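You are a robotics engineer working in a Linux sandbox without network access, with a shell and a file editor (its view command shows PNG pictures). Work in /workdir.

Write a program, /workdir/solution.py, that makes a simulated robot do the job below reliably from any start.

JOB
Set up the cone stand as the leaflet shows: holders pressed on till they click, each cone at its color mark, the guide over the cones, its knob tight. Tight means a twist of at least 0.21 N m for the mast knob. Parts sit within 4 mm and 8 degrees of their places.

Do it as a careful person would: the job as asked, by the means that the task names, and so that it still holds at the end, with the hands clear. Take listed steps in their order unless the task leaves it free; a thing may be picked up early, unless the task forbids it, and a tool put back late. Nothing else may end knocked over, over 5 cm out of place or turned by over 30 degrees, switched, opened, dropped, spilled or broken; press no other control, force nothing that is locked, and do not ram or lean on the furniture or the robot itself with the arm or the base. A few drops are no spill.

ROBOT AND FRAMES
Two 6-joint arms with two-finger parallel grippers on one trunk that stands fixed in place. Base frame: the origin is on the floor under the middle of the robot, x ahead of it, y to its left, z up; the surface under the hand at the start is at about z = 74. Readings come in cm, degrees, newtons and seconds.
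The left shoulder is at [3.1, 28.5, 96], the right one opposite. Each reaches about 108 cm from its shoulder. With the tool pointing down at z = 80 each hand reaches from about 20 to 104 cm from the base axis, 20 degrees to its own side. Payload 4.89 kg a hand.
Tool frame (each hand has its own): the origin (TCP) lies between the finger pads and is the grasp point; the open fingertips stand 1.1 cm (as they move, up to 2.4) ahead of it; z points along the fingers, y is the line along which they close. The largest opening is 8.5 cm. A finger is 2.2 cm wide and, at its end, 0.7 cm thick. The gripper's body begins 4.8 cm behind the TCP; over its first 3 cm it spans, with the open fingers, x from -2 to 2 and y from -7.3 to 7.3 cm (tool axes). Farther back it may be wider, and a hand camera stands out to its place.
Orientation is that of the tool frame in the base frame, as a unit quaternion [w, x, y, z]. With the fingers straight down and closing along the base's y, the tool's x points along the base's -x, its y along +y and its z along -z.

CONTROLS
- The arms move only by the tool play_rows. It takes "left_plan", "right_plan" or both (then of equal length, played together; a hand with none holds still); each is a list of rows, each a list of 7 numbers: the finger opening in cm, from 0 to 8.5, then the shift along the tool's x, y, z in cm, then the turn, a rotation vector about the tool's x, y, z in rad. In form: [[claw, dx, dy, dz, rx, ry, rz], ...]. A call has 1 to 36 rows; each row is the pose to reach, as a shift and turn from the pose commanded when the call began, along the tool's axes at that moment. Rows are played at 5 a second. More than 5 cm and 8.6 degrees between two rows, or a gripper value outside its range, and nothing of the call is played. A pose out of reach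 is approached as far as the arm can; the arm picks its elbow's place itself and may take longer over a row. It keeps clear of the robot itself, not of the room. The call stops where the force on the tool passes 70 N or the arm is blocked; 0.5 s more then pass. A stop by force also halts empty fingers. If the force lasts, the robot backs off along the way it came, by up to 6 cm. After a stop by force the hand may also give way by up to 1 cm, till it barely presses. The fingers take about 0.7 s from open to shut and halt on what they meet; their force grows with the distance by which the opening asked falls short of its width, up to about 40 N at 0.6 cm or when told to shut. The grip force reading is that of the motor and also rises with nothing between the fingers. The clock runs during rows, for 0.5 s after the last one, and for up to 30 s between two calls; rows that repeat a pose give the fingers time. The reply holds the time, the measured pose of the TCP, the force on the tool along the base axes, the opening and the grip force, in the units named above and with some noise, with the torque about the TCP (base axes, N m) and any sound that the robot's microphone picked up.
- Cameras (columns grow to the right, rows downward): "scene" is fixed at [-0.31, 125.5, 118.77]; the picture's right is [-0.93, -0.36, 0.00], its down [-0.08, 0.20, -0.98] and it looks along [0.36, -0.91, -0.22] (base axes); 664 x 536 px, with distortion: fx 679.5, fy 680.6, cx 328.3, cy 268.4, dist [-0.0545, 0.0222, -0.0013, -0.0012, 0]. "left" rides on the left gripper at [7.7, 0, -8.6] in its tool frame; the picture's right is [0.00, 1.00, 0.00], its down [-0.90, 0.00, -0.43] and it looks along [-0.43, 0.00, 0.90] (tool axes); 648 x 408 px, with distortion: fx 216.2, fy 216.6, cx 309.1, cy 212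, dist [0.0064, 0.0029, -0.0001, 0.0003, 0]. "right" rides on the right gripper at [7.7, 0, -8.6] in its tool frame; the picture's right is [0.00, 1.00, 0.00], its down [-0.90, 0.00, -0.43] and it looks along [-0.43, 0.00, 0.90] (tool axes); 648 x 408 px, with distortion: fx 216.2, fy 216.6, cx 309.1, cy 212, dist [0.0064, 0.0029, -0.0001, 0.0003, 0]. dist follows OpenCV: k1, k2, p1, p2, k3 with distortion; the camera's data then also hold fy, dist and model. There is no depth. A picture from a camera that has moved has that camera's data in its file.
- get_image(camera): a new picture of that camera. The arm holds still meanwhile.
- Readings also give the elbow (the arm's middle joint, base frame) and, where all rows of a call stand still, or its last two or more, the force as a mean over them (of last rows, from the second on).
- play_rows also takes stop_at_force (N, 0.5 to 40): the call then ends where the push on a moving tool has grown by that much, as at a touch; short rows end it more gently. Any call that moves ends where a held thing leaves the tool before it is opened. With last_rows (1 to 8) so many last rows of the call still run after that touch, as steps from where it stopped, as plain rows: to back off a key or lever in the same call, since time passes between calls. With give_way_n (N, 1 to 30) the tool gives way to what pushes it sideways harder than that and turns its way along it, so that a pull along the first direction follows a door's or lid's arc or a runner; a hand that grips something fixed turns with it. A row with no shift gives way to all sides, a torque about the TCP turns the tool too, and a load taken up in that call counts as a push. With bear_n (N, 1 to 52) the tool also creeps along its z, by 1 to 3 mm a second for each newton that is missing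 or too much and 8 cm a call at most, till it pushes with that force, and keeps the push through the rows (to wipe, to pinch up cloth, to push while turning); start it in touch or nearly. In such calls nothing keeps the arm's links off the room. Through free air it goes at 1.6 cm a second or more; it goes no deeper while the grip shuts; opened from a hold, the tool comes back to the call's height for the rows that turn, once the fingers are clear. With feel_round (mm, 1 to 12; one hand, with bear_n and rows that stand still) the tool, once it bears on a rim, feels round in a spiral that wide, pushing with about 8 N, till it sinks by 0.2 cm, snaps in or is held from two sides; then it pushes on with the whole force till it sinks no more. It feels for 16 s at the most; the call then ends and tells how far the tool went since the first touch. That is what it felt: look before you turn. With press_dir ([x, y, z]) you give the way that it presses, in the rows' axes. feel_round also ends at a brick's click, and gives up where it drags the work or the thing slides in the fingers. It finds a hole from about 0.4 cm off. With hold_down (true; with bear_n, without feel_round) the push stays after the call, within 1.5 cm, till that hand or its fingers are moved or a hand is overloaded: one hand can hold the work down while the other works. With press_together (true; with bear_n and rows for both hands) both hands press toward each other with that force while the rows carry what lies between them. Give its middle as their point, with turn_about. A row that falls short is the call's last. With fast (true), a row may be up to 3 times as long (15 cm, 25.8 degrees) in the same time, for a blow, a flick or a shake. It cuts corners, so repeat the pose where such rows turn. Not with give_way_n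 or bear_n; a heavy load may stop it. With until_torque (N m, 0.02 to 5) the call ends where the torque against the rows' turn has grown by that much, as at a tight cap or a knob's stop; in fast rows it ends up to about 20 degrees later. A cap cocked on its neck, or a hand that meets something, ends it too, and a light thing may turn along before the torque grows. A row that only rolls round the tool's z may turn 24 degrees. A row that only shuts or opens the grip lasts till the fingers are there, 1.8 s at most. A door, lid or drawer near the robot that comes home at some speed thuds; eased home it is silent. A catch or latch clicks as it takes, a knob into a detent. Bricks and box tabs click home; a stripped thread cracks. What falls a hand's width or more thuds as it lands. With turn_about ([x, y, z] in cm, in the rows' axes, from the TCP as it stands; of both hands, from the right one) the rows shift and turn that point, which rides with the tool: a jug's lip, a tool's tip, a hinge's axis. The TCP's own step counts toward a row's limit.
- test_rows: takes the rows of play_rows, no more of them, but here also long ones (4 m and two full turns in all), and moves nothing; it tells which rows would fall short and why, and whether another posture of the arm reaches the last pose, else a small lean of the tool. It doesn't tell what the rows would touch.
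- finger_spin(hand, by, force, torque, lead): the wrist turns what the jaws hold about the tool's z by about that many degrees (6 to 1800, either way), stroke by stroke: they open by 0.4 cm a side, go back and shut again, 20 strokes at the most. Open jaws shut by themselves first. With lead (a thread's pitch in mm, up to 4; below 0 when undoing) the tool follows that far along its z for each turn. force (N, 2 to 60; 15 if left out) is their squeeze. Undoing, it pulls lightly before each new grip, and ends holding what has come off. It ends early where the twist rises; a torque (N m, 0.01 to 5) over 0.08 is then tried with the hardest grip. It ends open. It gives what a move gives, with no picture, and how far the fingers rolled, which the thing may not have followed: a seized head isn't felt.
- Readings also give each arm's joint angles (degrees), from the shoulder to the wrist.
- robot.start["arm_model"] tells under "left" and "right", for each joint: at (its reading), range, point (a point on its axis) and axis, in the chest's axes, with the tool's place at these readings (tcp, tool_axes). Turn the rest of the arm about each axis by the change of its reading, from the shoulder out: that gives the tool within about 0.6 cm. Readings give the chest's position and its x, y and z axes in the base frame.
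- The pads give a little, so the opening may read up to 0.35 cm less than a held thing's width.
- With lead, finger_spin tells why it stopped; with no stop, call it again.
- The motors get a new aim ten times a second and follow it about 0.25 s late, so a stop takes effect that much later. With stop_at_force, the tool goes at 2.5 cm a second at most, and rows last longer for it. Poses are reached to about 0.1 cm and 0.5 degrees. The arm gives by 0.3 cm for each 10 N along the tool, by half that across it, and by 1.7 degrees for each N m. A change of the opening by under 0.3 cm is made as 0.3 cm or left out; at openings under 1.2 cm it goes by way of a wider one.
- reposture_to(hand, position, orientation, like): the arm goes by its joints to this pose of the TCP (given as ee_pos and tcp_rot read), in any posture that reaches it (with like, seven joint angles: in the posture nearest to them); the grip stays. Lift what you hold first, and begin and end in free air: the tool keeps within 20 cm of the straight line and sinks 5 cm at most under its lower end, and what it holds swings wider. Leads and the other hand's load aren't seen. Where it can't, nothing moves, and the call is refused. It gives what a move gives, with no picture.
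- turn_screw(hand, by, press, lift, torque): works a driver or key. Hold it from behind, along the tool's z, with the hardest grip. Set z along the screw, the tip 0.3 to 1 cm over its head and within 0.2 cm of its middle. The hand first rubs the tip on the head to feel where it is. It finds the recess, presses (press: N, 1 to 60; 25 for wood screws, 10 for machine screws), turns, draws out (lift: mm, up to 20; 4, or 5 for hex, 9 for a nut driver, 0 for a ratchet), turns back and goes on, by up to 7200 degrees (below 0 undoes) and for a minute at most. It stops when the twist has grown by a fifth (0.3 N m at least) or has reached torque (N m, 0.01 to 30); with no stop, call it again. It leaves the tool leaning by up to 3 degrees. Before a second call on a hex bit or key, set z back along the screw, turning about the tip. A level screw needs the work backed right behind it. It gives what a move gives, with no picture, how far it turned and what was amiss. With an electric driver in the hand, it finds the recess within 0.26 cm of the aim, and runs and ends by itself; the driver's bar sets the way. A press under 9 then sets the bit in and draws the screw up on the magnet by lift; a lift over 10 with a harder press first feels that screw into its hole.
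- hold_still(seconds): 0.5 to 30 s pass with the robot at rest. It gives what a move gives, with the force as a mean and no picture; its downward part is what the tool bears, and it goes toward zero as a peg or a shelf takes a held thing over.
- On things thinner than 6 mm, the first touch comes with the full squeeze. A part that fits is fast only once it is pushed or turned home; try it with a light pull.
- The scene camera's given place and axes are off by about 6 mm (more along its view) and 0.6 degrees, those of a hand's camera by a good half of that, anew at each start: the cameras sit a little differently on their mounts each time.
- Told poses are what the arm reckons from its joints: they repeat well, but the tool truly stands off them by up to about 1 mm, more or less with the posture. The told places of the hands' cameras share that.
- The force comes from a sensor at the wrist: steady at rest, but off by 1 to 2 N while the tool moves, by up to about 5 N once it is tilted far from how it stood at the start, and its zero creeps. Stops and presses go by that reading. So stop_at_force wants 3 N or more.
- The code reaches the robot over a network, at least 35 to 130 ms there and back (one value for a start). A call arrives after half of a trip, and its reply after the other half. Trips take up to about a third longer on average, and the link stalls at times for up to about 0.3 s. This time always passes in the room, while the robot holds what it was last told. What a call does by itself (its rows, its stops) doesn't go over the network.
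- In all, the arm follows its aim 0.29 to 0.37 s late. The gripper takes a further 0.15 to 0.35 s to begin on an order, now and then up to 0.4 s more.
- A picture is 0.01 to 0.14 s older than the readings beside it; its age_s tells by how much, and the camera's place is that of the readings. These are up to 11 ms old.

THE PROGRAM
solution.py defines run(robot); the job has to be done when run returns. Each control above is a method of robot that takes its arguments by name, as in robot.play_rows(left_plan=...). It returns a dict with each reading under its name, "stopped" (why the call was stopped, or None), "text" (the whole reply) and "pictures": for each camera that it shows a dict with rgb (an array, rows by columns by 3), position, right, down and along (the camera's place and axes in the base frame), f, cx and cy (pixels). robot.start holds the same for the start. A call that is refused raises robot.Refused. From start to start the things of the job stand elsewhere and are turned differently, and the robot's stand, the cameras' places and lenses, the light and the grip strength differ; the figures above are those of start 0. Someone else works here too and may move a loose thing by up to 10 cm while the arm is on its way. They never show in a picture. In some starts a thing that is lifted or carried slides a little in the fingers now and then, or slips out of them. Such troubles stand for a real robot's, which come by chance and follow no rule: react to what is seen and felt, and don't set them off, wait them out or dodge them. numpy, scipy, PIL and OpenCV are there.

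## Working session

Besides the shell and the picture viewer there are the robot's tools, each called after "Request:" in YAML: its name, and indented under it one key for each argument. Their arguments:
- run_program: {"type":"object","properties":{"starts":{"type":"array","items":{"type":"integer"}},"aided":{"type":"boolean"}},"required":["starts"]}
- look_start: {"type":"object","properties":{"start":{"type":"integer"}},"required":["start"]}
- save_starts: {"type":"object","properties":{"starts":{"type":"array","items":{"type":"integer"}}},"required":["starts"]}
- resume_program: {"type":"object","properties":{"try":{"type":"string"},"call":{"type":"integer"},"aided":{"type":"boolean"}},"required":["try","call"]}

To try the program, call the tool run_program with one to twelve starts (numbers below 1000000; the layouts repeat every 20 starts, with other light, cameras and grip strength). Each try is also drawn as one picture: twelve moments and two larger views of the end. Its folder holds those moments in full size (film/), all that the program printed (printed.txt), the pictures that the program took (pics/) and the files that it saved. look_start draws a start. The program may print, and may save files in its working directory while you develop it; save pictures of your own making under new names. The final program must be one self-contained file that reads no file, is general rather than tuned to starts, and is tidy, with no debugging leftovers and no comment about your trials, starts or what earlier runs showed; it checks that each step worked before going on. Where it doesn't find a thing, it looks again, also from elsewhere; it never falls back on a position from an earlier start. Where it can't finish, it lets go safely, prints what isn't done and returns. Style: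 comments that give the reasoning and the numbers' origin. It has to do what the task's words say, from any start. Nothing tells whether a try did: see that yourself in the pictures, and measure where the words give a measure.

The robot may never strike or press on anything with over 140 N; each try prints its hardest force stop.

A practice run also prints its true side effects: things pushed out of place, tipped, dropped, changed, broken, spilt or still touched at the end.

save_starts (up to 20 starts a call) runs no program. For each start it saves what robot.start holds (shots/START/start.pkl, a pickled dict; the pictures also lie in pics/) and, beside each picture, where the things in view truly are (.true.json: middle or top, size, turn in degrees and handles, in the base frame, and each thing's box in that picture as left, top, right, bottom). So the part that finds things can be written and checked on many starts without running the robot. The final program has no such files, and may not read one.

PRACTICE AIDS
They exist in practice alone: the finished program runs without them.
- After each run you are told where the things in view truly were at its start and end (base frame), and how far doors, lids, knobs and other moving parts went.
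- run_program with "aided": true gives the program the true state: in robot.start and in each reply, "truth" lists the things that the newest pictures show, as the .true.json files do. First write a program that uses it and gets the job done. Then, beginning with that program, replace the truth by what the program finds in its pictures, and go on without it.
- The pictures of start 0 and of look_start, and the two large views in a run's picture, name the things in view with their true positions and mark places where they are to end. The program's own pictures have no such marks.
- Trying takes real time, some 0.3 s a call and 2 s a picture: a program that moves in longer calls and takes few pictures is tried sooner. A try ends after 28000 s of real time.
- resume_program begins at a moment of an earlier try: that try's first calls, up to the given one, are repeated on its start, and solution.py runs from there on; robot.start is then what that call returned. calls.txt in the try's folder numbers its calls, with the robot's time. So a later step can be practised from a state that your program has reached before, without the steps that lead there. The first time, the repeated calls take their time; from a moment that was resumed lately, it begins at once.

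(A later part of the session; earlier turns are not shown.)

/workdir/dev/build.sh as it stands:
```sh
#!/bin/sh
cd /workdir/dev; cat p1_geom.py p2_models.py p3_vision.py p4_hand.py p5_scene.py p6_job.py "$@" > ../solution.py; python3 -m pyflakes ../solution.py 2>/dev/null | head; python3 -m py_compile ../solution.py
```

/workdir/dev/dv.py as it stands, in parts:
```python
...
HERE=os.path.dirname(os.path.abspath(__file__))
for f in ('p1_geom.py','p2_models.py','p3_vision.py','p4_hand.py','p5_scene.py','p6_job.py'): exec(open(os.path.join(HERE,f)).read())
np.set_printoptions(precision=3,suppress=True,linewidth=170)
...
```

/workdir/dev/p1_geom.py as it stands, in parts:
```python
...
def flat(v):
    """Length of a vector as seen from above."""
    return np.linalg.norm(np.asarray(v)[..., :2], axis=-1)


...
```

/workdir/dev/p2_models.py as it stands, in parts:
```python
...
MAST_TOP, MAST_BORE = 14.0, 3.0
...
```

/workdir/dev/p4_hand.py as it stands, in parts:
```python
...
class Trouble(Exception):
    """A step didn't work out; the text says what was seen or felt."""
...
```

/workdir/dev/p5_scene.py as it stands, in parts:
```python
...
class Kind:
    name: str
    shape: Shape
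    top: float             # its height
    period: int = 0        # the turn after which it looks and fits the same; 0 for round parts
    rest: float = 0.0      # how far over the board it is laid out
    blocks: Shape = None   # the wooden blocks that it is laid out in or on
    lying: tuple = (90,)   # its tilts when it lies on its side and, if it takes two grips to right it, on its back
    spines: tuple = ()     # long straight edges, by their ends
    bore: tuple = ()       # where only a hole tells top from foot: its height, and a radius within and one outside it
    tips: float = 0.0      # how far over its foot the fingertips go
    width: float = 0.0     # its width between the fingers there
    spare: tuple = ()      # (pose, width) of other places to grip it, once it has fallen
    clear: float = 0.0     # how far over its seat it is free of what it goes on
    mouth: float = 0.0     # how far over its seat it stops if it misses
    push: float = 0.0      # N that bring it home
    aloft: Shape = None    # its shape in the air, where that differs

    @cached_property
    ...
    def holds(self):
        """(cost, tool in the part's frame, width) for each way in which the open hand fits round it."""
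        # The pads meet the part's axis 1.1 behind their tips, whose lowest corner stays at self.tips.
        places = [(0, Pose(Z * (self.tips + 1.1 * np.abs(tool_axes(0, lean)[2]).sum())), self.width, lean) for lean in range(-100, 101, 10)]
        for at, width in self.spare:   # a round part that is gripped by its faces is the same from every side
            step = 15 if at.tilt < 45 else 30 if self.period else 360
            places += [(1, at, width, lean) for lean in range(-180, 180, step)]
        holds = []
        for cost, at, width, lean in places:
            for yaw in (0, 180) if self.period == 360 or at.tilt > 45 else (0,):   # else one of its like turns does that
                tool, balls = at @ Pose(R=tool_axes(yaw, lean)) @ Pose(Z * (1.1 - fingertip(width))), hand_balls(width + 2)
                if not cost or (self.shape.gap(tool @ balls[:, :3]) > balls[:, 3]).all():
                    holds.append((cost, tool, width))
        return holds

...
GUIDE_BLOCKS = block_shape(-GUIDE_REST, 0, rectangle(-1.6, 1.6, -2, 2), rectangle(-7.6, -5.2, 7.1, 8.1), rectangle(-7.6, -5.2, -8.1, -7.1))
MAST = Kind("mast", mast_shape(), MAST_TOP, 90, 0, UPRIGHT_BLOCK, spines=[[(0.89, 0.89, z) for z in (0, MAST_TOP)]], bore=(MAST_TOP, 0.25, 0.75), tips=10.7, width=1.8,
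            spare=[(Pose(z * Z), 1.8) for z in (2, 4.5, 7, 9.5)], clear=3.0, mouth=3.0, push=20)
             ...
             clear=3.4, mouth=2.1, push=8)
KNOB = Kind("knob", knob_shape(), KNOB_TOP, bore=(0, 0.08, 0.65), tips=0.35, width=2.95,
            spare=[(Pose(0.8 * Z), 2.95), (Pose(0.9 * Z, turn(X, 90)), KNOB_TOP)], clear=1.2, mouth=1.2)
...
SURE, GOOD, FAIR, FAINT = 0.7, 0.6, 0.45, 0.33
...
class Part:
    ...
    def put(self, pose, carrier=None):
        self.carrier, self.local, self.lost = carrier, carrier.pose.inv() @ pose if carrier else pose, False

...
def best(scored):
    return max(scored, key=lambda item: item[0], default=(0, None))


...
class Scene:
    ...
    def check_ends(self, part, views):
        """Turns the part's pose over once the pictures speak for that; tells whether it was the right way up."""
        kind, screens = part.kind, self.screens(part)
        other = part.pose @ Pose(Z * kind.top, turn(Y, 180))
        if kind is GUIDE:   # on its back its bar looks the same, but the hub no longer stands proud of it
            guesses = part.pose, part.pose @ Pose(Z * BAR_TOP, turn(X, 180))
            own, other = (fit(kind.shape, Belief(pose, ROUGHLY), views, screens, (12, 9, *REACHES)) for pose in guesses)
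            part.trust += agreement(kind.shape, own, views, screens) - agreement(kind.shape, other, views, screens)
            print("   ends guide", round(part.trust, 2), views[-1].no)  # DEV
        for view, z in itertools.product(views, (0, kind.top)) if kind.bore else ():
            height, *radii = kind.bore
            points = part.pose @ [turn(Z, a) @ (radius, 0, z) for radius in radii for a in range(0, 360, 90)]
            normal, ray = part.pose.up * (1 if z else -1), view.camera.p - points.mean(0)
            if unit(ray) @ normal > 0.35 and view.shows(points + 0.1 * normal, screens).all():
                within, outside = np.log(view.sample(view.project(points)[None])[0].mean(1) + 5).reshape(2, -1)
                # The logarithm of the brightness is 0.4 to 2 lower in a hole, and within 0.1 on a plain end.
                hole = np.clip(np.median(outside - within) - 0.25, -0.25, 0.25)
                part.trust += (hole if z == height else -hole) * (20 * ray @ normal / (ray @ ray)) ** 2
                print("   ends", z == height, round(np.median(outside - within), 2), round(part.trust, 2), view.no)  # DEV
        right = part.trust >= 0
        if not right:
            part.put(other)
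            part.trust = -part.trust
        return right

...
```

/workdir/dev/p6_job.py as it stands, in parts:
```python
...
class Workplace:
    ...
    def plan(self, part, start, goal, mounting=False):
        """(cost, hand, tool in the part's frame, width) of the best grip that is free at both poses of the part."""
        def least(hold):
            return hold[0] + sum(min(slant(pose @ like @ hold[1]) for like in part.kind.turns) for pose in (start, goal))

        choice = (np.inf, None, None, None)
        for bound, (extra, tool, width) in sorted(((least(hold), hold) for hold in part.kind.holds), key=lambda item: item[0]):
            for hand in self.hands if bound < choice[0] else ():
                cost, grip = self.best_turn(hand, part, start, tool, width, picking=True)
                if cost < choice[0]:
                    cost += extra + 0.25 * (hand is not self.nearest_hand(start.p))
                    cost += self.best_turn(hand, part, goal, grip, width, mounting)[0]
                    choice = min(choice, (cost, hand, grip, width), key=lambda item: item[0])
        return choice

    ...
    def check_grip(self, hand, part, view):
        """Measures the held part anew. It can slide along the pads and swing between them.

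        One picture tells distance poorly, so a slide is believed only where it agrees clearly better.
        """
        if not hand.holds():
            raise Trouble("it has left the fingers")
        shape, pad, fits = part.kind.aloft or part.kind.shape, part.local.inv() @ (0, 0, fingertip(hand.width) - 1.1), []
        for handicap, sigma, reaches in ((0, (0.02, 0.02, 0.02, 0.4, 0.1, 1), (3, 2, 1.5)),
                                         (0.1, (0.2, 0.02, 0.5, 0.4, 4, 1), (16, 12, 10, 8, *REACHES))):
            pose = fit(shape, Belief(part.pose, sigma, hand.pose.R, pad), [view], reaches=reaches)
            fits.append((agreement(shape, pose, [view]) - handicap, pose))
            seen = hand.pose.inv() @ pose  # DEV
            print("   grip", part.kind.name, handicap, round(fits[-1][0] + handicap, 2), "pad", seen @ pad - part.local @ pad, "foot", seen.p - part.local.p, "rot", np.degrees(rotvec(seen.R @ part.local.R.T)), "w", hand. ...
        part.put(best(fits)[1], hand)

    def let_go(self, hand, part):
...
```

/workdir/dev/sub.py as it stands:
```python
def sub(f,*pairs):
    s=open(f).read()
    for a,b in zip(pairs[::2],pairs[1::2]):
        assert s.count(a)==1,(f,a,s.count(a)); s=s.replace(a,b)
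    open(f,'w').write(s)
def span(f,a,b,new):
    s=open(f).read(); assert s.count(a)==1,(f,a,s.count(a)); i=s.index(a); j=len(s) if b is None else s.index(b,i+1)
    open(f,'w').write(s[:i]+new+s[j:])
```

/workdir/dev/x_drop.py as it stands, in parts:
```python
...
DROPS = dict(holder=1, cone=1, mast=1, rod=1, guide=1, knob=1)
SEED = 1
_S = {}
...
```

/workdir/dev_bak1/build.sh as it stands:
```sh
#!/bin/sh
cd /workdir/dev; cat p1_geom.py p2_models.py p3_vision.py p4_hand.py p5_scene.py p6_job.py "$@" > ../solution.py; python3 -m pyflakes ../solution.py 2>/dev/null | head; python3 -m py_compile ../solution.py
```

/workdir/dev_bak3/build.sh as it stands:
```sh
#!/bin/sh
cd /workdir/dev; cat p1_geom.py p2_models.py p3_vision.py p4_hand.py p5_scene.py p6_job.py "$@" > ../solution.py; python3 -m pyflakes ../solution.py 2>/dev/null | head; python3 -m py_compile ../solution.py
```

```bash
cd /workdir/dev; rm -rf ../dev_bak4; cp -r ../dev ../dev_bak4; python3 - <<'E'
from sub import *
sub('p5_scene.py',
"    bore: tuple = ()       # where only a hole tells top from foot: its height, and a radius within and one outside it\n",
"    bore: tuple = ()       # where only a hole tells top from foot: its height, least darkness, and a radius in and one outside it\n",
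"            places += [(1, at, width, lean) for lean in range(-180, 180, step)]\n",
"            places += [(1 + flat(at.p) / 5, at, width, lean) for lean in range(-180, 180, step)]\n",
"bore=(MAST_TOP, 0.25, 0.75)", "bore=(MAST_TOP, 0.5, 0.25, 0.75)",
"bore=(0, 0.08, 0.65)", "bore=(0, 0.25, 0.08, 0.65)",
"height, *radii = kind.bore", "height, least, *radii = kind.bore",
"""                # The logarithm of the brightness is 0.4 to 2 lower in a hole, and within 0.1 on a plain end.
                hole = np.clip(np.median(outside - within) - 0.25, -0.25, 0.25)
""",
"""                hole = np.clip(np.median(outside - within) - least, -0.25, 0.25)   # in logarithms of the brightness
""",
"        right = part.trust >= 0\n", "        right = part.trust > -0.01\n")
sub('p6_job.py',
"""        choice = (np.inf, None, None, None)
        for bound, (extra, tool, width) in sorted(((least(hold), hold) for hold in part.kind.holds), key=lambda item: item[0]):
""",
"""        # A part that is gripped off its axis would swing in the fingers when it is pushed home.
        holds = [hold for hold in part.kind.holds if hold[0] < 2 or not mounting]
        choice = (np.inf, None, None, None)
        for bound, (extra, tool, width) in sorted(((least(hold), hold) for hold in holds), key=lambda item: item[0]):
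""",
"""        part.put(best(fits)[1], hand)
""",
"""        score, pose = best(fits)
        if score < FAINT:
            raise Trouble("it has swung in the fingers")
        part.put(pose, hand)
""")
E
cat t5.py dv.py; cat /tmp/w.py /tmp/g2.py
```

```text
# offline planning over all layouts; "fall" puts each part down at random first
exec(open('dv.py').read())
import io,contextlib
class FakeRobot:
    def __init__(s,d): s.start=d
def truth(s):
    th={}
    for c in ['scene','left','right']:
        for t in json.load(open(f'../shots/{s}/pics/000_{c}.true.json'))['things']: th[(t['name'],tuple(t['centre']))]=t
    return list(th.values())
def fake_move(self,goal,step=3.5): self.pose=goal; self.width=self.opening if self.opening else self.width; PATH.append(goal)
Hand.move=fake_move; Hand.look=lambda self:None
NM={'cone stand base':BASE,'thread guide':GUIDE,'thread cone':CONE,'lower mast':MAST,'mast rod':ROD,'cone holder':HOLDER,'mast knob':KNOB}
FALL='fall' in sys.argv; rng=np.random.default_rng(int(os.environ.get('SEED',0)))
for s in [int(a) for a in sys.argv[1:] if a.isdigit()] or range(20):
    d=pickle.load(open(f'../shots/{s}/start.pkl','rb')); T=truth(s); job=Job(FakeRobot(d)); PATH=[]
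    b=[t for t in T if t['name']=='cone stand board'][0]; sc=job.scene=Scene(Pose((*b['centre'][:2],74.9)))
    sc.room[-1]=LEAFLET,sc.board@Pose((21.5,0,-0.9),turn(Y,27))
    for t in T:
        k=NM.get(t['name'])
        if k:
            p=[p for p in sc.all(k) if p.lost][0]
            p.put(Pose((*t['centre'][:2],74.9+k.rest),turn(Z,t['yaw']+90 if k.period else 0))@Pose(({BASE:-1.75,GUIDE:2.9}.get(k,0),0,0)))
            if k.blocks: sc.blocks[k]=k.blocks,p.pose
    if sc.one(KNOB).lost: sc.one(KNOB).put(sc.board@Pose((-8,-20,0)))
    base=sc.one(BASE); out=[]; t0=time.time()
    def pick(part,hand,tool,width):
        kind=part.kind; planned=part.pose@tool; hand.opening=width+2
        job.travel(hand,planned.shifted(-max(kind.top-kind.tips+1.5,4)*planned.up)); hand.move(planned); hand.opening=0; hand.width=width; part.put(part.pose,hand)
        return f"{hand.side[0].upper()}{180-planned.tilt:.0f}/{heading(planned):.0f}"
    def release(part,hand):
        hand.opening=hand.width=hand.width+1.3; hand.move(hand.pose.shifted(-max(part.kind.top-part.kind.tips+2,4)*hand.pose.up))
    def mount(part,target,seat):
        seat=np.array(seat,float); kind=part.kind; sp=job.seat_pose(part,target,seat); txt=kind.name[0]+':'; t1=time.time()
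        fall=FALL and (kind not in (HOLDER,CONE) or rng.random()<.3) and kind.name in os.environ.get('ONLY',kind.name)
        while fall:
            c=part.middle+rng.random()*(sp.p-part.middle)+rng.normal(0,6,3); c[2]=74.9; q=sc.board.inv()@c
            if q[0]<-14: continue
            pose=kind.resting(-170 if kind is GUIDE else rng.choice([0,180]) if kind is KNOB else kind.lying[0],rng.random()*360,0 if q[0]<19 else -.9).shifted(c)
            if gap(pose@kind.shape.hull,sc.screens(part)+sc.room[2:]).min()>0.1: part.put(pose); txt+=f'({q[0]:.0f},{q[1]:.0f},{np.degrees(np.arctan2(*pose.R[1::-1,2 if pose.tilt%180>1 else 0])):.0f},t{pose.tilt:.0f})'; break
        try:
            for _ in range(5):
                cost,*plan=job.plan(part,part.pose,sp,True)
                detour=(part.pose.tilt>40 and kind not in (MAST,ROD) or cost>9) and job.better_rest(part,sp,cost)
                if not detour: break
                (_,hand,*grip),pose=detour; txt+=pick(part,hand,*grip)
                _,g=job.best_turn(hand,part,pose.shifted(.25*Z),part.local.inv(),hand.width)
                job.travel(hand,(pose@g).shifted(3.5*Z)); hand.move(pose@g); txt+=f'>{180-hand.pose.tilt:.0f}/{heading(hand.pose):.0f}(t{pose.tilt:.0f}) '; part.put(pose); release(part,hand)
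            if cost==np.inf: raise Trouble('no grip')
            hand=plan[0]; txt+=pick(part,*plan)
            _,g=job.best_turn(hand,part,sp,part.local.inv(),hand.width,True); goal=sp@g; n=0
            for side in (-4,4,0) if target.kind in (MAST,ROD,GUIDE) else (0,):
                tool=goal.shifted(Z*(kind.clear+1.5)+side*goal.R[:,1])
                if not side or hand.reaches(tool,stretch=0.99) and min(sc.clearance(hand,[tool],hand.width,part,part.local))>1: job.travel(hand,tool); n+=1
            txt+=f'>{180-goal.tilt:.0f}/{heading(goal):.0f}'+(f'v{n}' if target.kind in (MAST,ROD,GUIDE) and n<3 else '')+(f' c{cost:.1f} {time.time()-t1:.0f}s' if fall else '')
            hand.move(goal); part.put(sp,target); release(part,hand)
        except Trouble as t:
            txt+=f' FAIL {t}'; part.put(sp,target)
            for h in job.hands: h.pose=Pose((42,45*h.outward,108),DOWN)
        if fall or 'FAIL' in txt or not FALL and kind not in (HOLDER,CONE): out.append(txt)
    H=[]
    for y,h in zip(PIN_Y,sorted(sc.all(HOLDER),key=lambda p:flat(p.middle-base.middle))): mount(h,base,(0,y,PLATE_TOP)); H.append(h)
    for c,h in zip(sc.all(CONE),H): mount(c,h,(0,0,FLANGE_TOP))
    m,r,g,k=[sc.one(k) for k in (MAST,ROD,GUIDE,KNOB)]
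    mount(m,base,(SOCKET_X,0,PLATE_TOP)); mount(r,m,(0,0,11)); mount(g,r,(0,0,COLLAR_TOP)); mount(k,g,(0,0,HUB_TOP))
    print(s,sc.board.p[:2],' | '.join(out),f'{time.time()-t0:.0f}s',flush=True)
# dev helpers
import pickle,sys,os,glob,json,time
HERE=os.path.dirname(os.path.abspath(__file__))
for f in ('p1_geom.py','p2_models.py','p3_vision.py','p4_hand.py','p5_scene.py','p6_job.py'): exec(open(os.path.join(HERE,f)).read())
np.set_printoptions(precision=3,suppress=True,linewidth=170)
View.no=-1
KINDS={k.name:k for k in KIT}
def overlay(view,items,sc=3,crop=None,screens=(),g=0.7,label=''):
    im=cv2.resize(view.rgb[:,:,::-1],None,fx=sc,fy=sc,interpolation=cv2.INTER_CUBIC); im=(255*(np.clip(im,0,255)/255)**g).astype(np.uint8)
    allp=[]
    for shape,pose in items:
        e,n,o,w=view.match(shape,pose,2,[s for s in screens if s[1] is not pose])
        if not len(e): continue
        uv=(view.project(e[:,:3])+0.5)*sc-0.5; allp.append(uv)
        for p,oo,ww in zip(uv,o,w):
            c=(0,255,0) if ww>0.3 and abs(oo)<0.8 else (0,200,255) if ww>0.3 else (0,0,255)
            cv2.circle(im,(int(p[0]*16),int(p[1]*16)),14,c,-1,cv2.LINE_AA,4)
    if crop:
        c=np.vstack(allp) if allp else np.array([[300*sc,200*sc]]); c=(c.max(0)+c.min(0))/2
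        im=cv2.getRectSubPix(im,crop,(float(int(c[0])),float(int(c[1]))))
    cv2.putText(im,label,(3,14),0,0.5,(0,255,255),1)
    return im
def sheet(ims,cols,out='/tmp/a.png'):
    h=max(i.shape[0] for i in ims); w=max(i.shape[1] for i in ims)
    ims=[cv2.copyMakeBorder(i,0,h-i.shape[0],0,w-i.shape[1],0) for i in ims]
    while len(ims)%cols: ims.append(ims[0]*0)
    cv2.imwrite(out,np.vstack([np.hstack(ims[i:i+cols]) for i in range(0,len(ims),cols)]))
def load(name,final=True):
    d=os.path.join(HERE,'../runs',name); log=pickle.load(open(d+'/log.pkl','rb'))
    files=[f for f in sorted(glob.glob(d+'/pics/*.json'),key=lambda f:int(os.path.basename(f).split('_')[0])) if not os.path.basename(f).startswith('000') and 'true' not in f and 'scene' not in f]
    metas=[(f,np.array(json.load(open(f))['position'])) for f in files]; files=[]; k=0
    for e in log:
        want=(Pose(*e['tool'])@Pose(*e['eye'])).p+e['bias']
        while np.linalg.norm(metas[k][1]-want)>0.25: k+=1
        files.append(metas[k][0]); k+=1
    last={e['side']:e for e in log}; out=[]
    for i,(f,e) in enumerate(zip(files,log)):
        pic=json.load(open(f)); pic['rgb']=cv2.imread(f[:-5]+'.png')[:,:,::-1]
        c=last[e['side']] if final else e
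        tool=Pose(*e['tool']).shifted(e['bias']-c['bias']); told=tool@Pose(*e['eye']) if 'eye' in e else camera_pose(pic).shifted(-c['bias'])
        v=View(pic,told,Pose(*c['mount']),(gripper_shape(e['width']),tool)); v.tag=e['tag']; v.side=e['side']; v.tool=tool; v.width=e['width']; v.no=i; v.age=pic.get('age_s')
        v.parts=[(n,Pose(p,R),h) for n,p,R,h in e['parts']]; out.append(v)
    return out
def cut(v,point,half=40,sc=3,g=0.7,label=''):
    u=v.project(np.array(point,float)); im=cv2.getRectSubPix(v.rgb[:,:,::-1].copy(),(2*half,2*half),(float(u[0]),float(u[1])))
    im=cv2.resize(im,None,fx=sc,fy=sc,interpolation=cv2.INTER_CUBIC); im=(255*(np.clip(im,0,255)/255)**g).astype(np.uint8)
    cv2.putText(im,label or f'{v.no}',(3,14),0,0.5,(0,255,255),1); return im
def whole(v,sc=1,g=0.7):
    im=cv2.resize(v.rgb[:,:,::-1],None,fx=sc,fy=sc,interpolation=cv2.INTER_AREA); im=(255*(np.clip(im,0,255)/255)**g).astype(np.uint8)
    cv2.putText(im,f'{v.no} {v.tag}',(3,14),0,0.5,(0,255,255),1); return im
def scene_of(path):
    st=pickle.load(open(os.path.join(HERE,'../runs',path),'rb'))
    sc=Scene(Pose(*st['board'])); sc.parts=[]
    for d in st['parts']:
        p=Part(KINDS[d['kind']]); p.local=Pose(*d['local']); p.colour=d['colour']; p.lost=d.get('lost',False)
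        for k in ('seat','home'): setattr(p,k,d.get(k) and Pose(*d[k]))
        sc.parts.append(p)
    for d,p in zip(st['parts'],sc.parts):
        if d['carrier'] and d['carrier'][0]=='part': p.carrier=sc.parts[d['carrier'][1]]
        elif d['carrier']: p.local=Pose(*st['hands'][d['carrier'][1]]['pose'])@p.local; p.lost=True
    for k,(_,_,p) in st['blocks'].items(): sc.blocks[KINDS[k]]=(KINDS[k].blocks,Pose(*p))
    if st.get('leaflet'): sc.room[-1]=(LEAFLET,Pose(*st['leaflet']))
    return sc
import os; os.chdir('/workdir/dev'); __file__='/workdir/dev/dv.py'
exec(open('dv.py').read())
class FakeRobot:
    def __init__(s,d): s.start=d
def job_of(run,snap):
    st=pickle.load(open(f'../runs/{run}/snap_{snap}.pkl','rb'))
    d=pickle.load(open(f'../shots/{int(run.split("start")[1])%20}/start.pkl','rb')); job=Job(FakeRobot(d)); sc=job.scene=scene_of(f'{run}/snap_{snap}.pkl')
    for h,d in zip(job.hands,st['hands']): h.pose=Pose(*d['pose']); h.width=d['width']; h.opening=d['opening']; h.gripped=d['gripped']
    for p,d in zip(sc.parts,st['parts']):
        if d['carrier'] and d['carrier'][0]=='hand': p.put(p.pose,job.hands[d['carrier'][1]])
    return job
exec(open('/tmp/w.py').read())
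def show(hand,tool): return f'{hand.side} tilt {180-tool.tilt:.0f} head {heading(tool):.0f} at {tool.p}'
for a in sys.argv[1:]:
    run,snap,name=a.split(':'); job=job_of(run,snap); sc=job.scene; t=time.time()
    kind,target,seat=job.todo()[0]; part=min(sc.loose(kind),key=lambda p:-p.pose.tilt); part.lost=False
    seat=job.seat_pose(part,target,np.array(seat,float)); cost,hand,tool,w=job.plan(part,part.squared,seat,True); print(a,'direct',round(cost,2),hand and show(hand,part.squared@tool),w,round(time.time()-t))
    if cost>9 or part.pose.tilt>40:
        d=job.better_rest(part,seat,cost); print('  detour',d and (round(d[0][0],2),show(d[0][1],part.squared@d[0][2]),d[0][3],d[0][2].p,d[1].p,d[1].tilt),round(time.time()-t))
```

```bash
cd /workdir/dev; python3 - <<'E'
from sub import *
sub('p6_job.py',"if hold[0] < 2 or not mounting","if hold[0] <= 1 or not mounting")
sub('x_drop.py',"SEED = 1","SEED = 2")
E
./build.sh x_log.py x_drop.py; ONLY=guide timeout 500 python3 t5.py 9 17 3 12 fall
```

```text
9 [65.9 -1.5] g:(-13,-4,15,t170)R20/15>60/90(t90) L50/-90>40/0(t0) L10/0>10/-1 c1.4 28s 41s
17 [61.8 11. ] g:(-14,1,-9,t170)L20/-9>60/-0(t90) L50/-0>40/-100(t0) L0/80>0/-0 c1.2 18s 30s
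3 [61.3 -2.5] g:(-11,2,4,t170)R20/4>60/-0(t90) L50/-0>40/-100(t0) L0/80>0/-0 c1.4 17s 28s
12 [56.5 11. ] g:(-2,-4,6,t170)L10/6>10/-0(t170) L35/-0>45/-0(t90) L40/-0>50/-100(t0) L0/80>0/-0 c1.1 43s 57s
```

Request:
run_program:
  starts: [9,15,16,18]
  aided: true

```text
start 9: the program ran to its end; ended at 1703 s after 961 calls; force stops 0; side effects: none; picture: runs/035_start9/film.png
truly, at the start (base frame, cm): cone stand base middle [72.5, -1.6, 78.7], turned -91.0 degrees; thread cone middle [75.5, 30.2, 80.6], turned 176.0 degrees; thread cone middle [52.3, 21.4, 80.6], turned -43.0 degrees; thread cone middle [73.6, 18.7, 80.6], turned 91.0 degrees; thread cone middle [64.6, 36.7, 80.6], turned -81.0 degrees; lower mast middle [76.0, -23.7, 81.9], turned -91.0 degrees; mast rod middle [75.9, -31.7, 82.7], turned -91.0 degrees; thread guide middle [56.9, -1.3, 77.0], turned -91.0 degrees; cone holder middle [55.4, -28.3, 77.1], turned 89.0 degrees; cone holder middle [52.4, -36.0, 77.1], turned 168.0 degrees; cone holder middle [62.0, -33.4, 77.1], turned -102.0 degrees; cone holder middle [72.8, -42.5, 77.1], turned 23.0 degrees; mast knob middle [60.3, -22.1, 75.8], turned 16.0 degrees; cone stand board middle [65.9, -1.5, 75.6], turned -91.0 degrees
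truly, at the end (base frame, cm): cone stand base middle [72.5, -1.6, 78.7], turned -91.0 degrees; thread cone middle [70.9, 9.7, 82.7], turned 177.0 degrees; thread cone middle [70.8, 2.2, 82.7], turned 3.0 degrees; thread cone middle [70.6, -5.4, 82.7], turned 139.0 degrees; thread cone middle [70.5, -12.8, 82.7], turned -41.0 degrees; lower mast middle [76.9, -1.7, 83.5], turned 179.0 degrees; mast rod middle [76.5, -1.7, 95.3], turned 179.0 degrees; thread guide middle [73.4, -1.6, 100.7], turned -92.0 degrees; cone holder middle [70.9, 9.7, 78.7], turned 89.0 degrees; cone holder middle [70.6, -5.4, 78.7], turned -161.0 degrees; cone holder middle [70.8, 2.2, 78.7], turned -130.0 degrees; cone holder middle [70.5, -12.8, 78.7], turned 58.0 degrees; mast knob middle [76.2, -1.7, 102.8], turned -2.0 degrees
pecks 0 0 0 0 0 0 0 0 0 0 0 0 
holder: it was gone when the hand got there. | holder: DROPPED at [ 62. -17.  84.]. | cone: DROPPED at [58. 24. 99.]. | mast: DROPPED at [ 76. -18.  92.]. | mast: it lies otherwise than it seemed from afar. | rod: DROPPED at [ 76. -26.  96.]. | guide: DROPPED at [ 77.  -6. 107.]. | knob: DROPPED at [ 57. -19.  94.]. | The stand is set up. cpu 388

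start 15: the program ran to its end; ended at 1696 s after 920 calls; force stops 0; side effects: none; picture: runs/035_start15/film.png
truly, at the start (base frame, cm): cone stand base middle [78.0, 6.0, 78.7], turned -90.0 degrees; thread cone middle [77.6, 46.5, 80.6], turned 52.0 degrees; thread cone middle [60.7, 30.4, 80.6], turned -168.0 degrees; thread cone middle [72.9, 28.1, 80.6], turned -176.0 degrees; thread cone middle [65.1, 46.9, 80.6], turned 71.0 degrees; lower mast middle [82.0, -16.0, 81.9], turned -90.0 degrees; mast rod middle [82.0, -24.0, 82.7], turned -90.0 degrees; thread guide middle [62.5, 6.0, 77.0], turned -90.0 degrees; cone holder middle [66.4, -20.8, 77.1], turned 72.0 degrees; cone holder middle [59.2, -34.8, 77.1], turned -101.0 degrees; cone holder middle [75.2, -21.6, 77.1], turned -152.0 degrees; cone holder middle [75.6, -31.5, 77.1], turned -50.0 degrees; mast knob middle [69.4, -13.0, 75.8], turned -19.0 degrees; cone stand board middle [71.5, 6.0, 75.6], turned -90.0 degrees
truly, at the end (base frame, cm): cone stand base middle [78.0, 6.0, 78.7], turned -90.0 degrees; thread cone middle [76.2, 17.2, 82.7], turned 51.0 degrees; thread cone middle [76.2, 9.7, 82.7], turned 146.0 degrees; thread cone middle [76.4, 2.3, 82.7], turned -106.0 degrees; thread cone middle [76.2, -5.2, 82.7], turned 26.0 degrees; lower mast middle [82.5, 6.0, 83.5], turned -90.0 degrees; mast rod middle [82.1, 6.0, 95.3], turned 0.0 degrees; thread guide middle [79.0, 6.0, 100.7], turned -91.0 degrees; cone holder middle [76.2, 9.8, 78.7], turned 87.0 degrees; cone holder middle [76.2, -5.2, 78.7], turned -161.0 degrees; cone holder middle [76.2, 17.3, 78.7], turned -117.0 degrees; cone holder middle [76.2, 2.3, 78.7], turned -95.0 degrees;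 mast knob middle [81.7, 6.0, 102.8], turned -51.0 degrees
pecks 0 0 0 0 0 0 0 0 0 0 1 0 0 
holder: DROPPED at [ 70. -17.  85.]. | cone: DROPPED at [67.  9. 92.]. | mast: DROPPED at [82.  2. 94.]. | rod: DROPPED at [ 82.   6. 107.]. | rod: the fingers met something on their way round it. | guide: DROPPED at [ 75.   3. 101.]. | knob: DROPPED at [63. -8. 97.]. | The stand is set up. cpu 330

start 16: the program ran to its end; ended at 2213 s after 1147 calls; force stops 0; side effects: none; picture: runs/035_start16/film.png
truly, at the start (base frame, cm): cone stand base middle [77.1, 3.4, 78.7], turned -87.0 degrees; thread cone middle [70.8, 38.1, 80.6], turned 158.0 degrees; thread cone middle [65.5, 29.3, 80.6], turned -102.0 degrees; thread cone middle [80.4, 27.1, 80.6], turned 98.0 degrees; thread cone middle [66.2, 47.4, 80.6], turned -42.0 degrees; lower mast middle [82.0, -16.0, 81.9], turned -90.0 degrees; mast rod middle [82.0, -24.0, 82.7], turned -90.0 degrees; thread guide middle [62.5, 6.0, 77.0], turned -90.0 degrees; cone holder middle [54.0, -23.1, 76.8], turned -81.0 degrees; cone holder middle [61.4, -31.6, 77.1], turned 128.0 degrees; cone holder middle [72.9, -16.6, 77.1], turned -9.0 degrees; cone holder middle [69.8, -32.1, 77.1], turned 123.0 degrees; mast knob middle [62.5, -11.8, 75.8], turned -145.0 degrees; cone stand board middle [71.5, 6.0, 75.6], turned -90.0 degrees
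truly, at the end (base frame, cm): cone stand base middle [77.1, 3.4, 78.7], turned -87.0 degrees; thread cone middle [74.7, 14.6, 82.7], turned 161.0 degrees; thread cone middle [75.0, 7.1, 82.7], turned -159.0 degrees; thread cone middle [75.3, -0.4, 82.7], turned 56.0 degrees; thread cone middle [75.9, -7.9, 82.7], turned -84.0 degrees; lower mast middle [81.6, 3.7, 83.5], turned -87.0 degrees; mast rod middle [81.2, 3.5, 95.3], turned -87.0 degrees; thread guide middle [78.0, 3.3, 100.7], turned -87.0 degrees; cone holder middle [75.1, 7.1, 78.7], turned -93.0 degrees; cone holder middle [75.9, -7.9, 78.7], turned 100.0 degrees; cone holder middle [74.7, 14.5, 78.7], turned -3.0 degrees; cone holder middle [75.4, -0.4, 78.7], turned 95.0 degrees; mast knob middle [80.8, 3.4, 102.8], turned -156.0 degrees
pecks 0 0 0 0 0 0 0 0 0 0 0 0 
holder: stopped in row 3 (right hand): the held thing left the tool. | holder: DROPPED at [ 57. -19.  80.]. | cone: DROPPED at [63. 14. 92.]. | mast: DROPPED at [82. -8. 93.]. | rod: DROPPED at [ 82. -17.  98.]. | guide: DROPPED at [ 82.  -0. 107.]. | guide: it has swung in the fingers. | guide: stopped in row 7 (right hand): the held thing left the tool. | guide: stopped in row 5 (right hand): the held thing left the tool. | knob: DROPPED at [60. -9. 92.]. | The stand is set up. cpu 796

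start 18: the program ran to its end; ended at 1531 s after 858 calls; force stops 0; side effects: none; picture: runs/035_start18/film.png
truly, at the start (base frame, cm): cone stand base middle [78.1, 11.0, 78.7], turned -90.0 degrees; thread cone middle [78.9, 47.2, 80.6], turned -134.0 degrees; thread cone middle [56.9, 39.7, 80.6], turned -168.0 degrees; thread cone middle [68.7, 32.0, 80.6], turned 94.0 degrees; thread cone middle [66.5, 46.0, 80.6], turned 79.0 degrees; lower mast middle [82.0, -11.0, 81.9], turned -90.0 degrees; mast rod middle [82.0, -19.0, 82.7], turned -90.0 degrees; thread guide middle [62.5, 11.0, 77.0], turned -90.0 degrees; cone holder middle [63.0, -19.0, 77.1], turned 9.0 degrees; cone holder middle [57.2, -27.2, 77.1], turned -128.0 degrees; cone holder middle [73.7, -13.5, 77.1], turned -154.0 degrees; cone holder middle [69.7, -27.9, 77.1], turned 20.0 degrees; mast knob middle [54.8, -8.1, 75.5], turned -18.0 degrees; cone stand board middle [71.5, 11.0, 75.6], turned -90.0 degrees
truly, at the end (base frame, cm): cone stand base middle [78.0, 11.0, 78.7], turned -90.0 degrees; thread cone middle [76.2, 22.3, 82.7], turned -134.0 degrees; thread cone middle [76.3, 14.8, 82.7], turned -149.0 degrees; thread cone middle [76.2, 7.2, 82.7], turned 124.0 degrees; thread cone middle [76.2, -0.3, 82.7], turned 33.0 degrees; lower mast middle [82.5, 11.0, 83.5], turned -90.0 degrees; mast rod middle [82.1, 11.0, 95.3], turned -180.0 degrees; thread guide middle [78.9, 11.0, 100.7], turned -91.0 degrees; cone holder middle [76.2, 14.7, 78.7], turned 53.0 degrees; cone holder middle [76.2, -0.3, 78.7], turned -98.0 degrees; cone holder middle [76.2, 22.2, 78.7], turned -171.0 degrees; cone holder middle [76.2, 7.3, 78.7], turned -10.0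 degrees; mast knob middle [81.7, 11.0, 102.8], turned -45.0 degrees
pecks 0 0 0 0 0 0 0 0 0 0 0 0 
holder: it was gone when the hand got there. | holder: DROPPED at [64. -2. 82.]. | cone: DROPPED at [72. 18. 93.]. | mast: DROPPED at [82.  7. 94.]. | rod: DROPPED at [ 82.   7. 107.]. | guide: DROPPED at [65. 10. 88.]. | The stand is set up. cpu 754
```

```bash
cd /workdir/runs; awk '/MOUNT guide/{f=1} /MOUNT knob/{f=0} f' 035_start16/dev.txt | grep -v "measure\|ends guide\|track \(knob\|cone\|holder\)" | cut -c1-190 | head -90
```

```text
MOUNT guide [65.485  6.009 75.842]
   track guide 0.92 [65.492  6.03  75.851] 0.1 0.0 132
   plan 2.42 False
   pick guide left heading 0 lean 10 tool tilt 10
   track guide 0.83 [65.429  6.035 75.881] 0.1 0.0 132
   track guide 0.92 [65.425  6.045 75.883] 0.1 0.0 134
Trouble with the guide: DROPPED at [ 82.  -0. 107.].
SNAP free_hands  call 575 cpu 394
   on seat 0.09 [ 0.025 -0.032  2.995]
   track base 0.61 [75.415  3.326 74.873] 3.1 0.1 145
   take_stock ['guide'] False 51 s
   unfound guide [([79.9, -0.6, 80.8], 90)]
   track base 0.7 [75.363  3.33  74.881] 3.0 0.1 151
   ends False 0.0 1.04 149
   ends False 0.01 1.09 150
   ends False 0.0 1.13 151
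   stock guide 3 0.46 [83.05   0.314 78.58 ] -175 116 [0.46 0.41 0.35] 151
   truth guide off [ 2.2  0.8 -2.7] tilt 90 at [79.9, -0.6, 80.8]
   take_stock ['guide'] True 80 s
SNAP mount guide call 646 cpu 532
MOUNT guide [83.05   0.314 78.58 ]
   track guide 0.34 [82.752  0.24  78.179] -174.1 111.7 154
   plan inf (array([66.313, 32.077, 76.999]), 112)
   pick guide right heading 101 lean 90 tool tilt 36
   track guide 0.4 [82.824  0.234 78.128] -173.4 112.2 154
   track guide 0.55 [82.783  0.321 78.139] -173.7 112.2 156
   grip guide 0 0.3 pad [ 0.001 -0.003  0.001] foot [ 0.006 -0.031  0.002] rot [-0.012  0.01   0.273] w 1.2 158
   grip guide 0.1 0.38 pad [ 0.081  0.009 -0.425] foot [-0.089  0.182 -0.517] rot [-0.101 -0.82  -1.352] w 1.2 158
Trouble with the guide: it has swung in the fingers.
SNAP free_hands  call 676 cpu 554
   grip guide 0 0.3 pad [ 0.001 -0.002  0.001] foot [ 0.006 -0.012  0.003] rot [-0.083  0.013  0.226] w 1.2 159
   grip guide 0.1 0.35 pad [-0.04  -0.007  0.496] foot [-0.462  0.062  0.243] rot [-0.127 -2.196 -0.382] w 1.2 159
   on seat 0.16 [-0.17  -0.018  1.896]
   track base 0.76 [75.474  3.33  74.87 ] 2.9 0.1 169
   take_stock ['guide'] False 47 s
   unfound guide [([82.7, -0.7, 77.6], 0)]
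   track base 0.77 [75.341  3.317 74.897] 2.9 0.1 175
   ends False 0.0 1.23 173
   ends False 0.0 1.28 174
   ends False -0.01 1.33 175
   stock guide 2 0.84 [85.547 -0.514 76.481] 4 0 [0.84 0.36] 175
   truth guide off [ 2.8  0.2 -0. ] tilt 0 at [82.7, -0.7, 77.6]
   take_stock ['guide'] True 67 s
SNAP mount guide call 754 cpu 679
MOUNT guide [85.547 -0.514 76.481]
   track guide 0.92 [85.621 -0.546 76.48 ] 4.4 0.0 176
   plan inf (array([65.528, 32.731, 74.878]), 0)
   pick guide right heading -86 lean 30 tool tilt 30
   track guide 0.91 [85.636 -0.541 76.49 ] 4.4 0.0 176
   track guide 0.94 [85.63  -0.53  76.479] 4.4 0.0 178
Trouble with the guide: stopped in row 7 (right hand): the held thing left the tool.
SNAP free_hands  call 769 cpu 687
   on seat 0.1 [-0.043 -0.089  2.924]
   track base 0.68 [75.389  3.344 74.85 ] 3.2 0.1 189
   stock guide 1 0.74 [85.618 -1.76  76.265] 4 6 [0.74] 189
   truth guide off [ 2.8  0.2 -0.3] tilt 6 at [82.9, -1.9, 77.7]
   take_stock ['guide'] True 22 s
SNAP mount guide call 816 cpu 715
MOUNT guide [85.618 -1.76  76.265]
   track guide 0.78 [85.621 -1.79  76.27 ] 4.1 6.6 192
   plan inf (array([65.528, 32.731, 74.878]), 0)
   pick guide right heading -86 lean 0 tool tilt 7
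   track guide 0.79 [85.654 -1.779 76.33 ] 4.1 5.9 192
   track guide 0.89 [85.651 -1.778 76.316] 4.1 5.9 194
Trouble with the guide: stopped in row 5 (right hand): the held thing left the tool.
SNAP free_hands  call 839 cpu 726
   on seat 0.14 [-0.128  0.176  1.744]
   track base 0.63 [75.404  3.304 74.851] 3.2 0.1 208
   stock guide 1 0.73 [85.617 -2.264 76.321] 3 6 [0.73 0.69 0.38] 208
   truth guide off [ 2.9  0.1 -0.3] tilt 6 at [82.8, -2.3, 77.7]
   take_stock ['guide'] True 20 s
SNAP mount guide call 894 cpu 751
MOUNT guide [85.617 -2.264 76.321]
   track guide 0.77 [85.617 -2.259 76.255] 3.4 6.9 211
   plan inf (array([65.528, 32.731, 74.878]), 0)
   pick guide right heading -87 lean 0 tool tilt 7
   track guide 0.78 [85.624 -2.247 76.289] 3.3 6.5 211
   track guide 0.88 [85.638 -2.233 76.286] 3.3 6.5 213
   grip guide 0 0.85 pad [-0.015 -0.043  0.009] foot [ 0.02  -0.104  0.012] rot [ 0.004 -0.016 -0.316] w 1.6 215
   grip guide 0.1 0.86 pad [-0.025 -0.041  0.023] foot [ 0.019 -0.11  -0.002] rot [-0.139  0.05  -0.379] w 1.6 215
   track guide 0.91 [65.502 32.765 74.914] 0.2 0.3 216
   plan 1.54 False
   pick guide left heading 0 lean 10 tool tilt 10
   track guide 0.92 [65.485 32.773 74.893] 0.2 0.0 216
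   track guide 0.92 [65.478 32.788 74.912] 0.2 0.0 218
   grip guide 0 0.8 pad [0.008 0.005 0.004] foot [0.008 0.011 0.004] rot [-0.199  0.022  0.083] w 2.8 222
   grip guide 0.1 0.81 pad [0.009 0.006 0.027] foot [0.016 0.012 0.026] rot [-0.196  0.223  0.084] w 2.8 222
   peck 0 sunk 1.0 off [0.03  0.024] [0.3 1.1 0.3] None
   press 8 left [-0.017 -0.029  0.078] [-0.1  0.6  7.6] False
SNAP mount knob call 957 cpu 767
```

```bash
cd /workdir/runs; for d in 032_start21 032_start22 032_start23 035_start9 035_start15 035_start16 035_start18; do echo $d; grep -B5 -m1 "askew" $d/dev.txt | grep "turn" | tail -3 | cut -c1-100; grep "askew" $d/dev.txt | awk '{printf "  askew %.1f twist %.3f;", $2, $3}'; echo; done
```

```text
032_start21
   turn 11 0.381 2.88 [ 1.7 -0.3  0.1] 8 False 2228 tip 0.72
  askew -3.8 twist 0.030;  askew -0.3 twist -0.022;
032_start22
   turn 10 0.372 2.84 [-0.4  0.1  1.2] 8 False 2230 tip 0.65
  askew -3.0 twist 0.029;  askew -2.7 twist 0.011;  askew 0.3 twist -0.010;
032_start23
   turn 29 0.36 2.92 [ 2.1  1.8 -0.1] 8 False 2212 tip 0.71
  askew -2.9 twist 0.059;  askew -0.4 twist -0.009;
035_start9
   turn 19 0.387 2.92 [ 3.1  2.  -0.8] 8 False 2221 tip 0.69
  askew -4.0 twist 0.066;  askew -0.2 twist 0.004;
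035_start15
   turn -59 0.352 2.89 [1.6 0.6 3.2] 8 False 2216 tip 0.85
  askew -2.9 twist 0.061;  askew -0.0 twist 0.006;
035_start16
   turn 49 0.358 2.83 [2.4 1.6 1.1] 8 False 2230 tip 0.92
  askew -2.2 twist 0.025;  askew -0.1 twist -0.021;
035_start18
   turn 30 0.34 2.97 [2.8 1.2 0.7] 8 False 2209 tip 0.7
  askew -2.5 twist 0.053;  askew 0.3 twist -0.007;
```

```bash
cd /workdir/dev; ./build.sh x_log.py; df -h /workdir | tail -1; du -sh /workdir/runs
```

```text
/dev/vda        252G  4.4G   77G   6% /
3.0G	/workdir/runs
```

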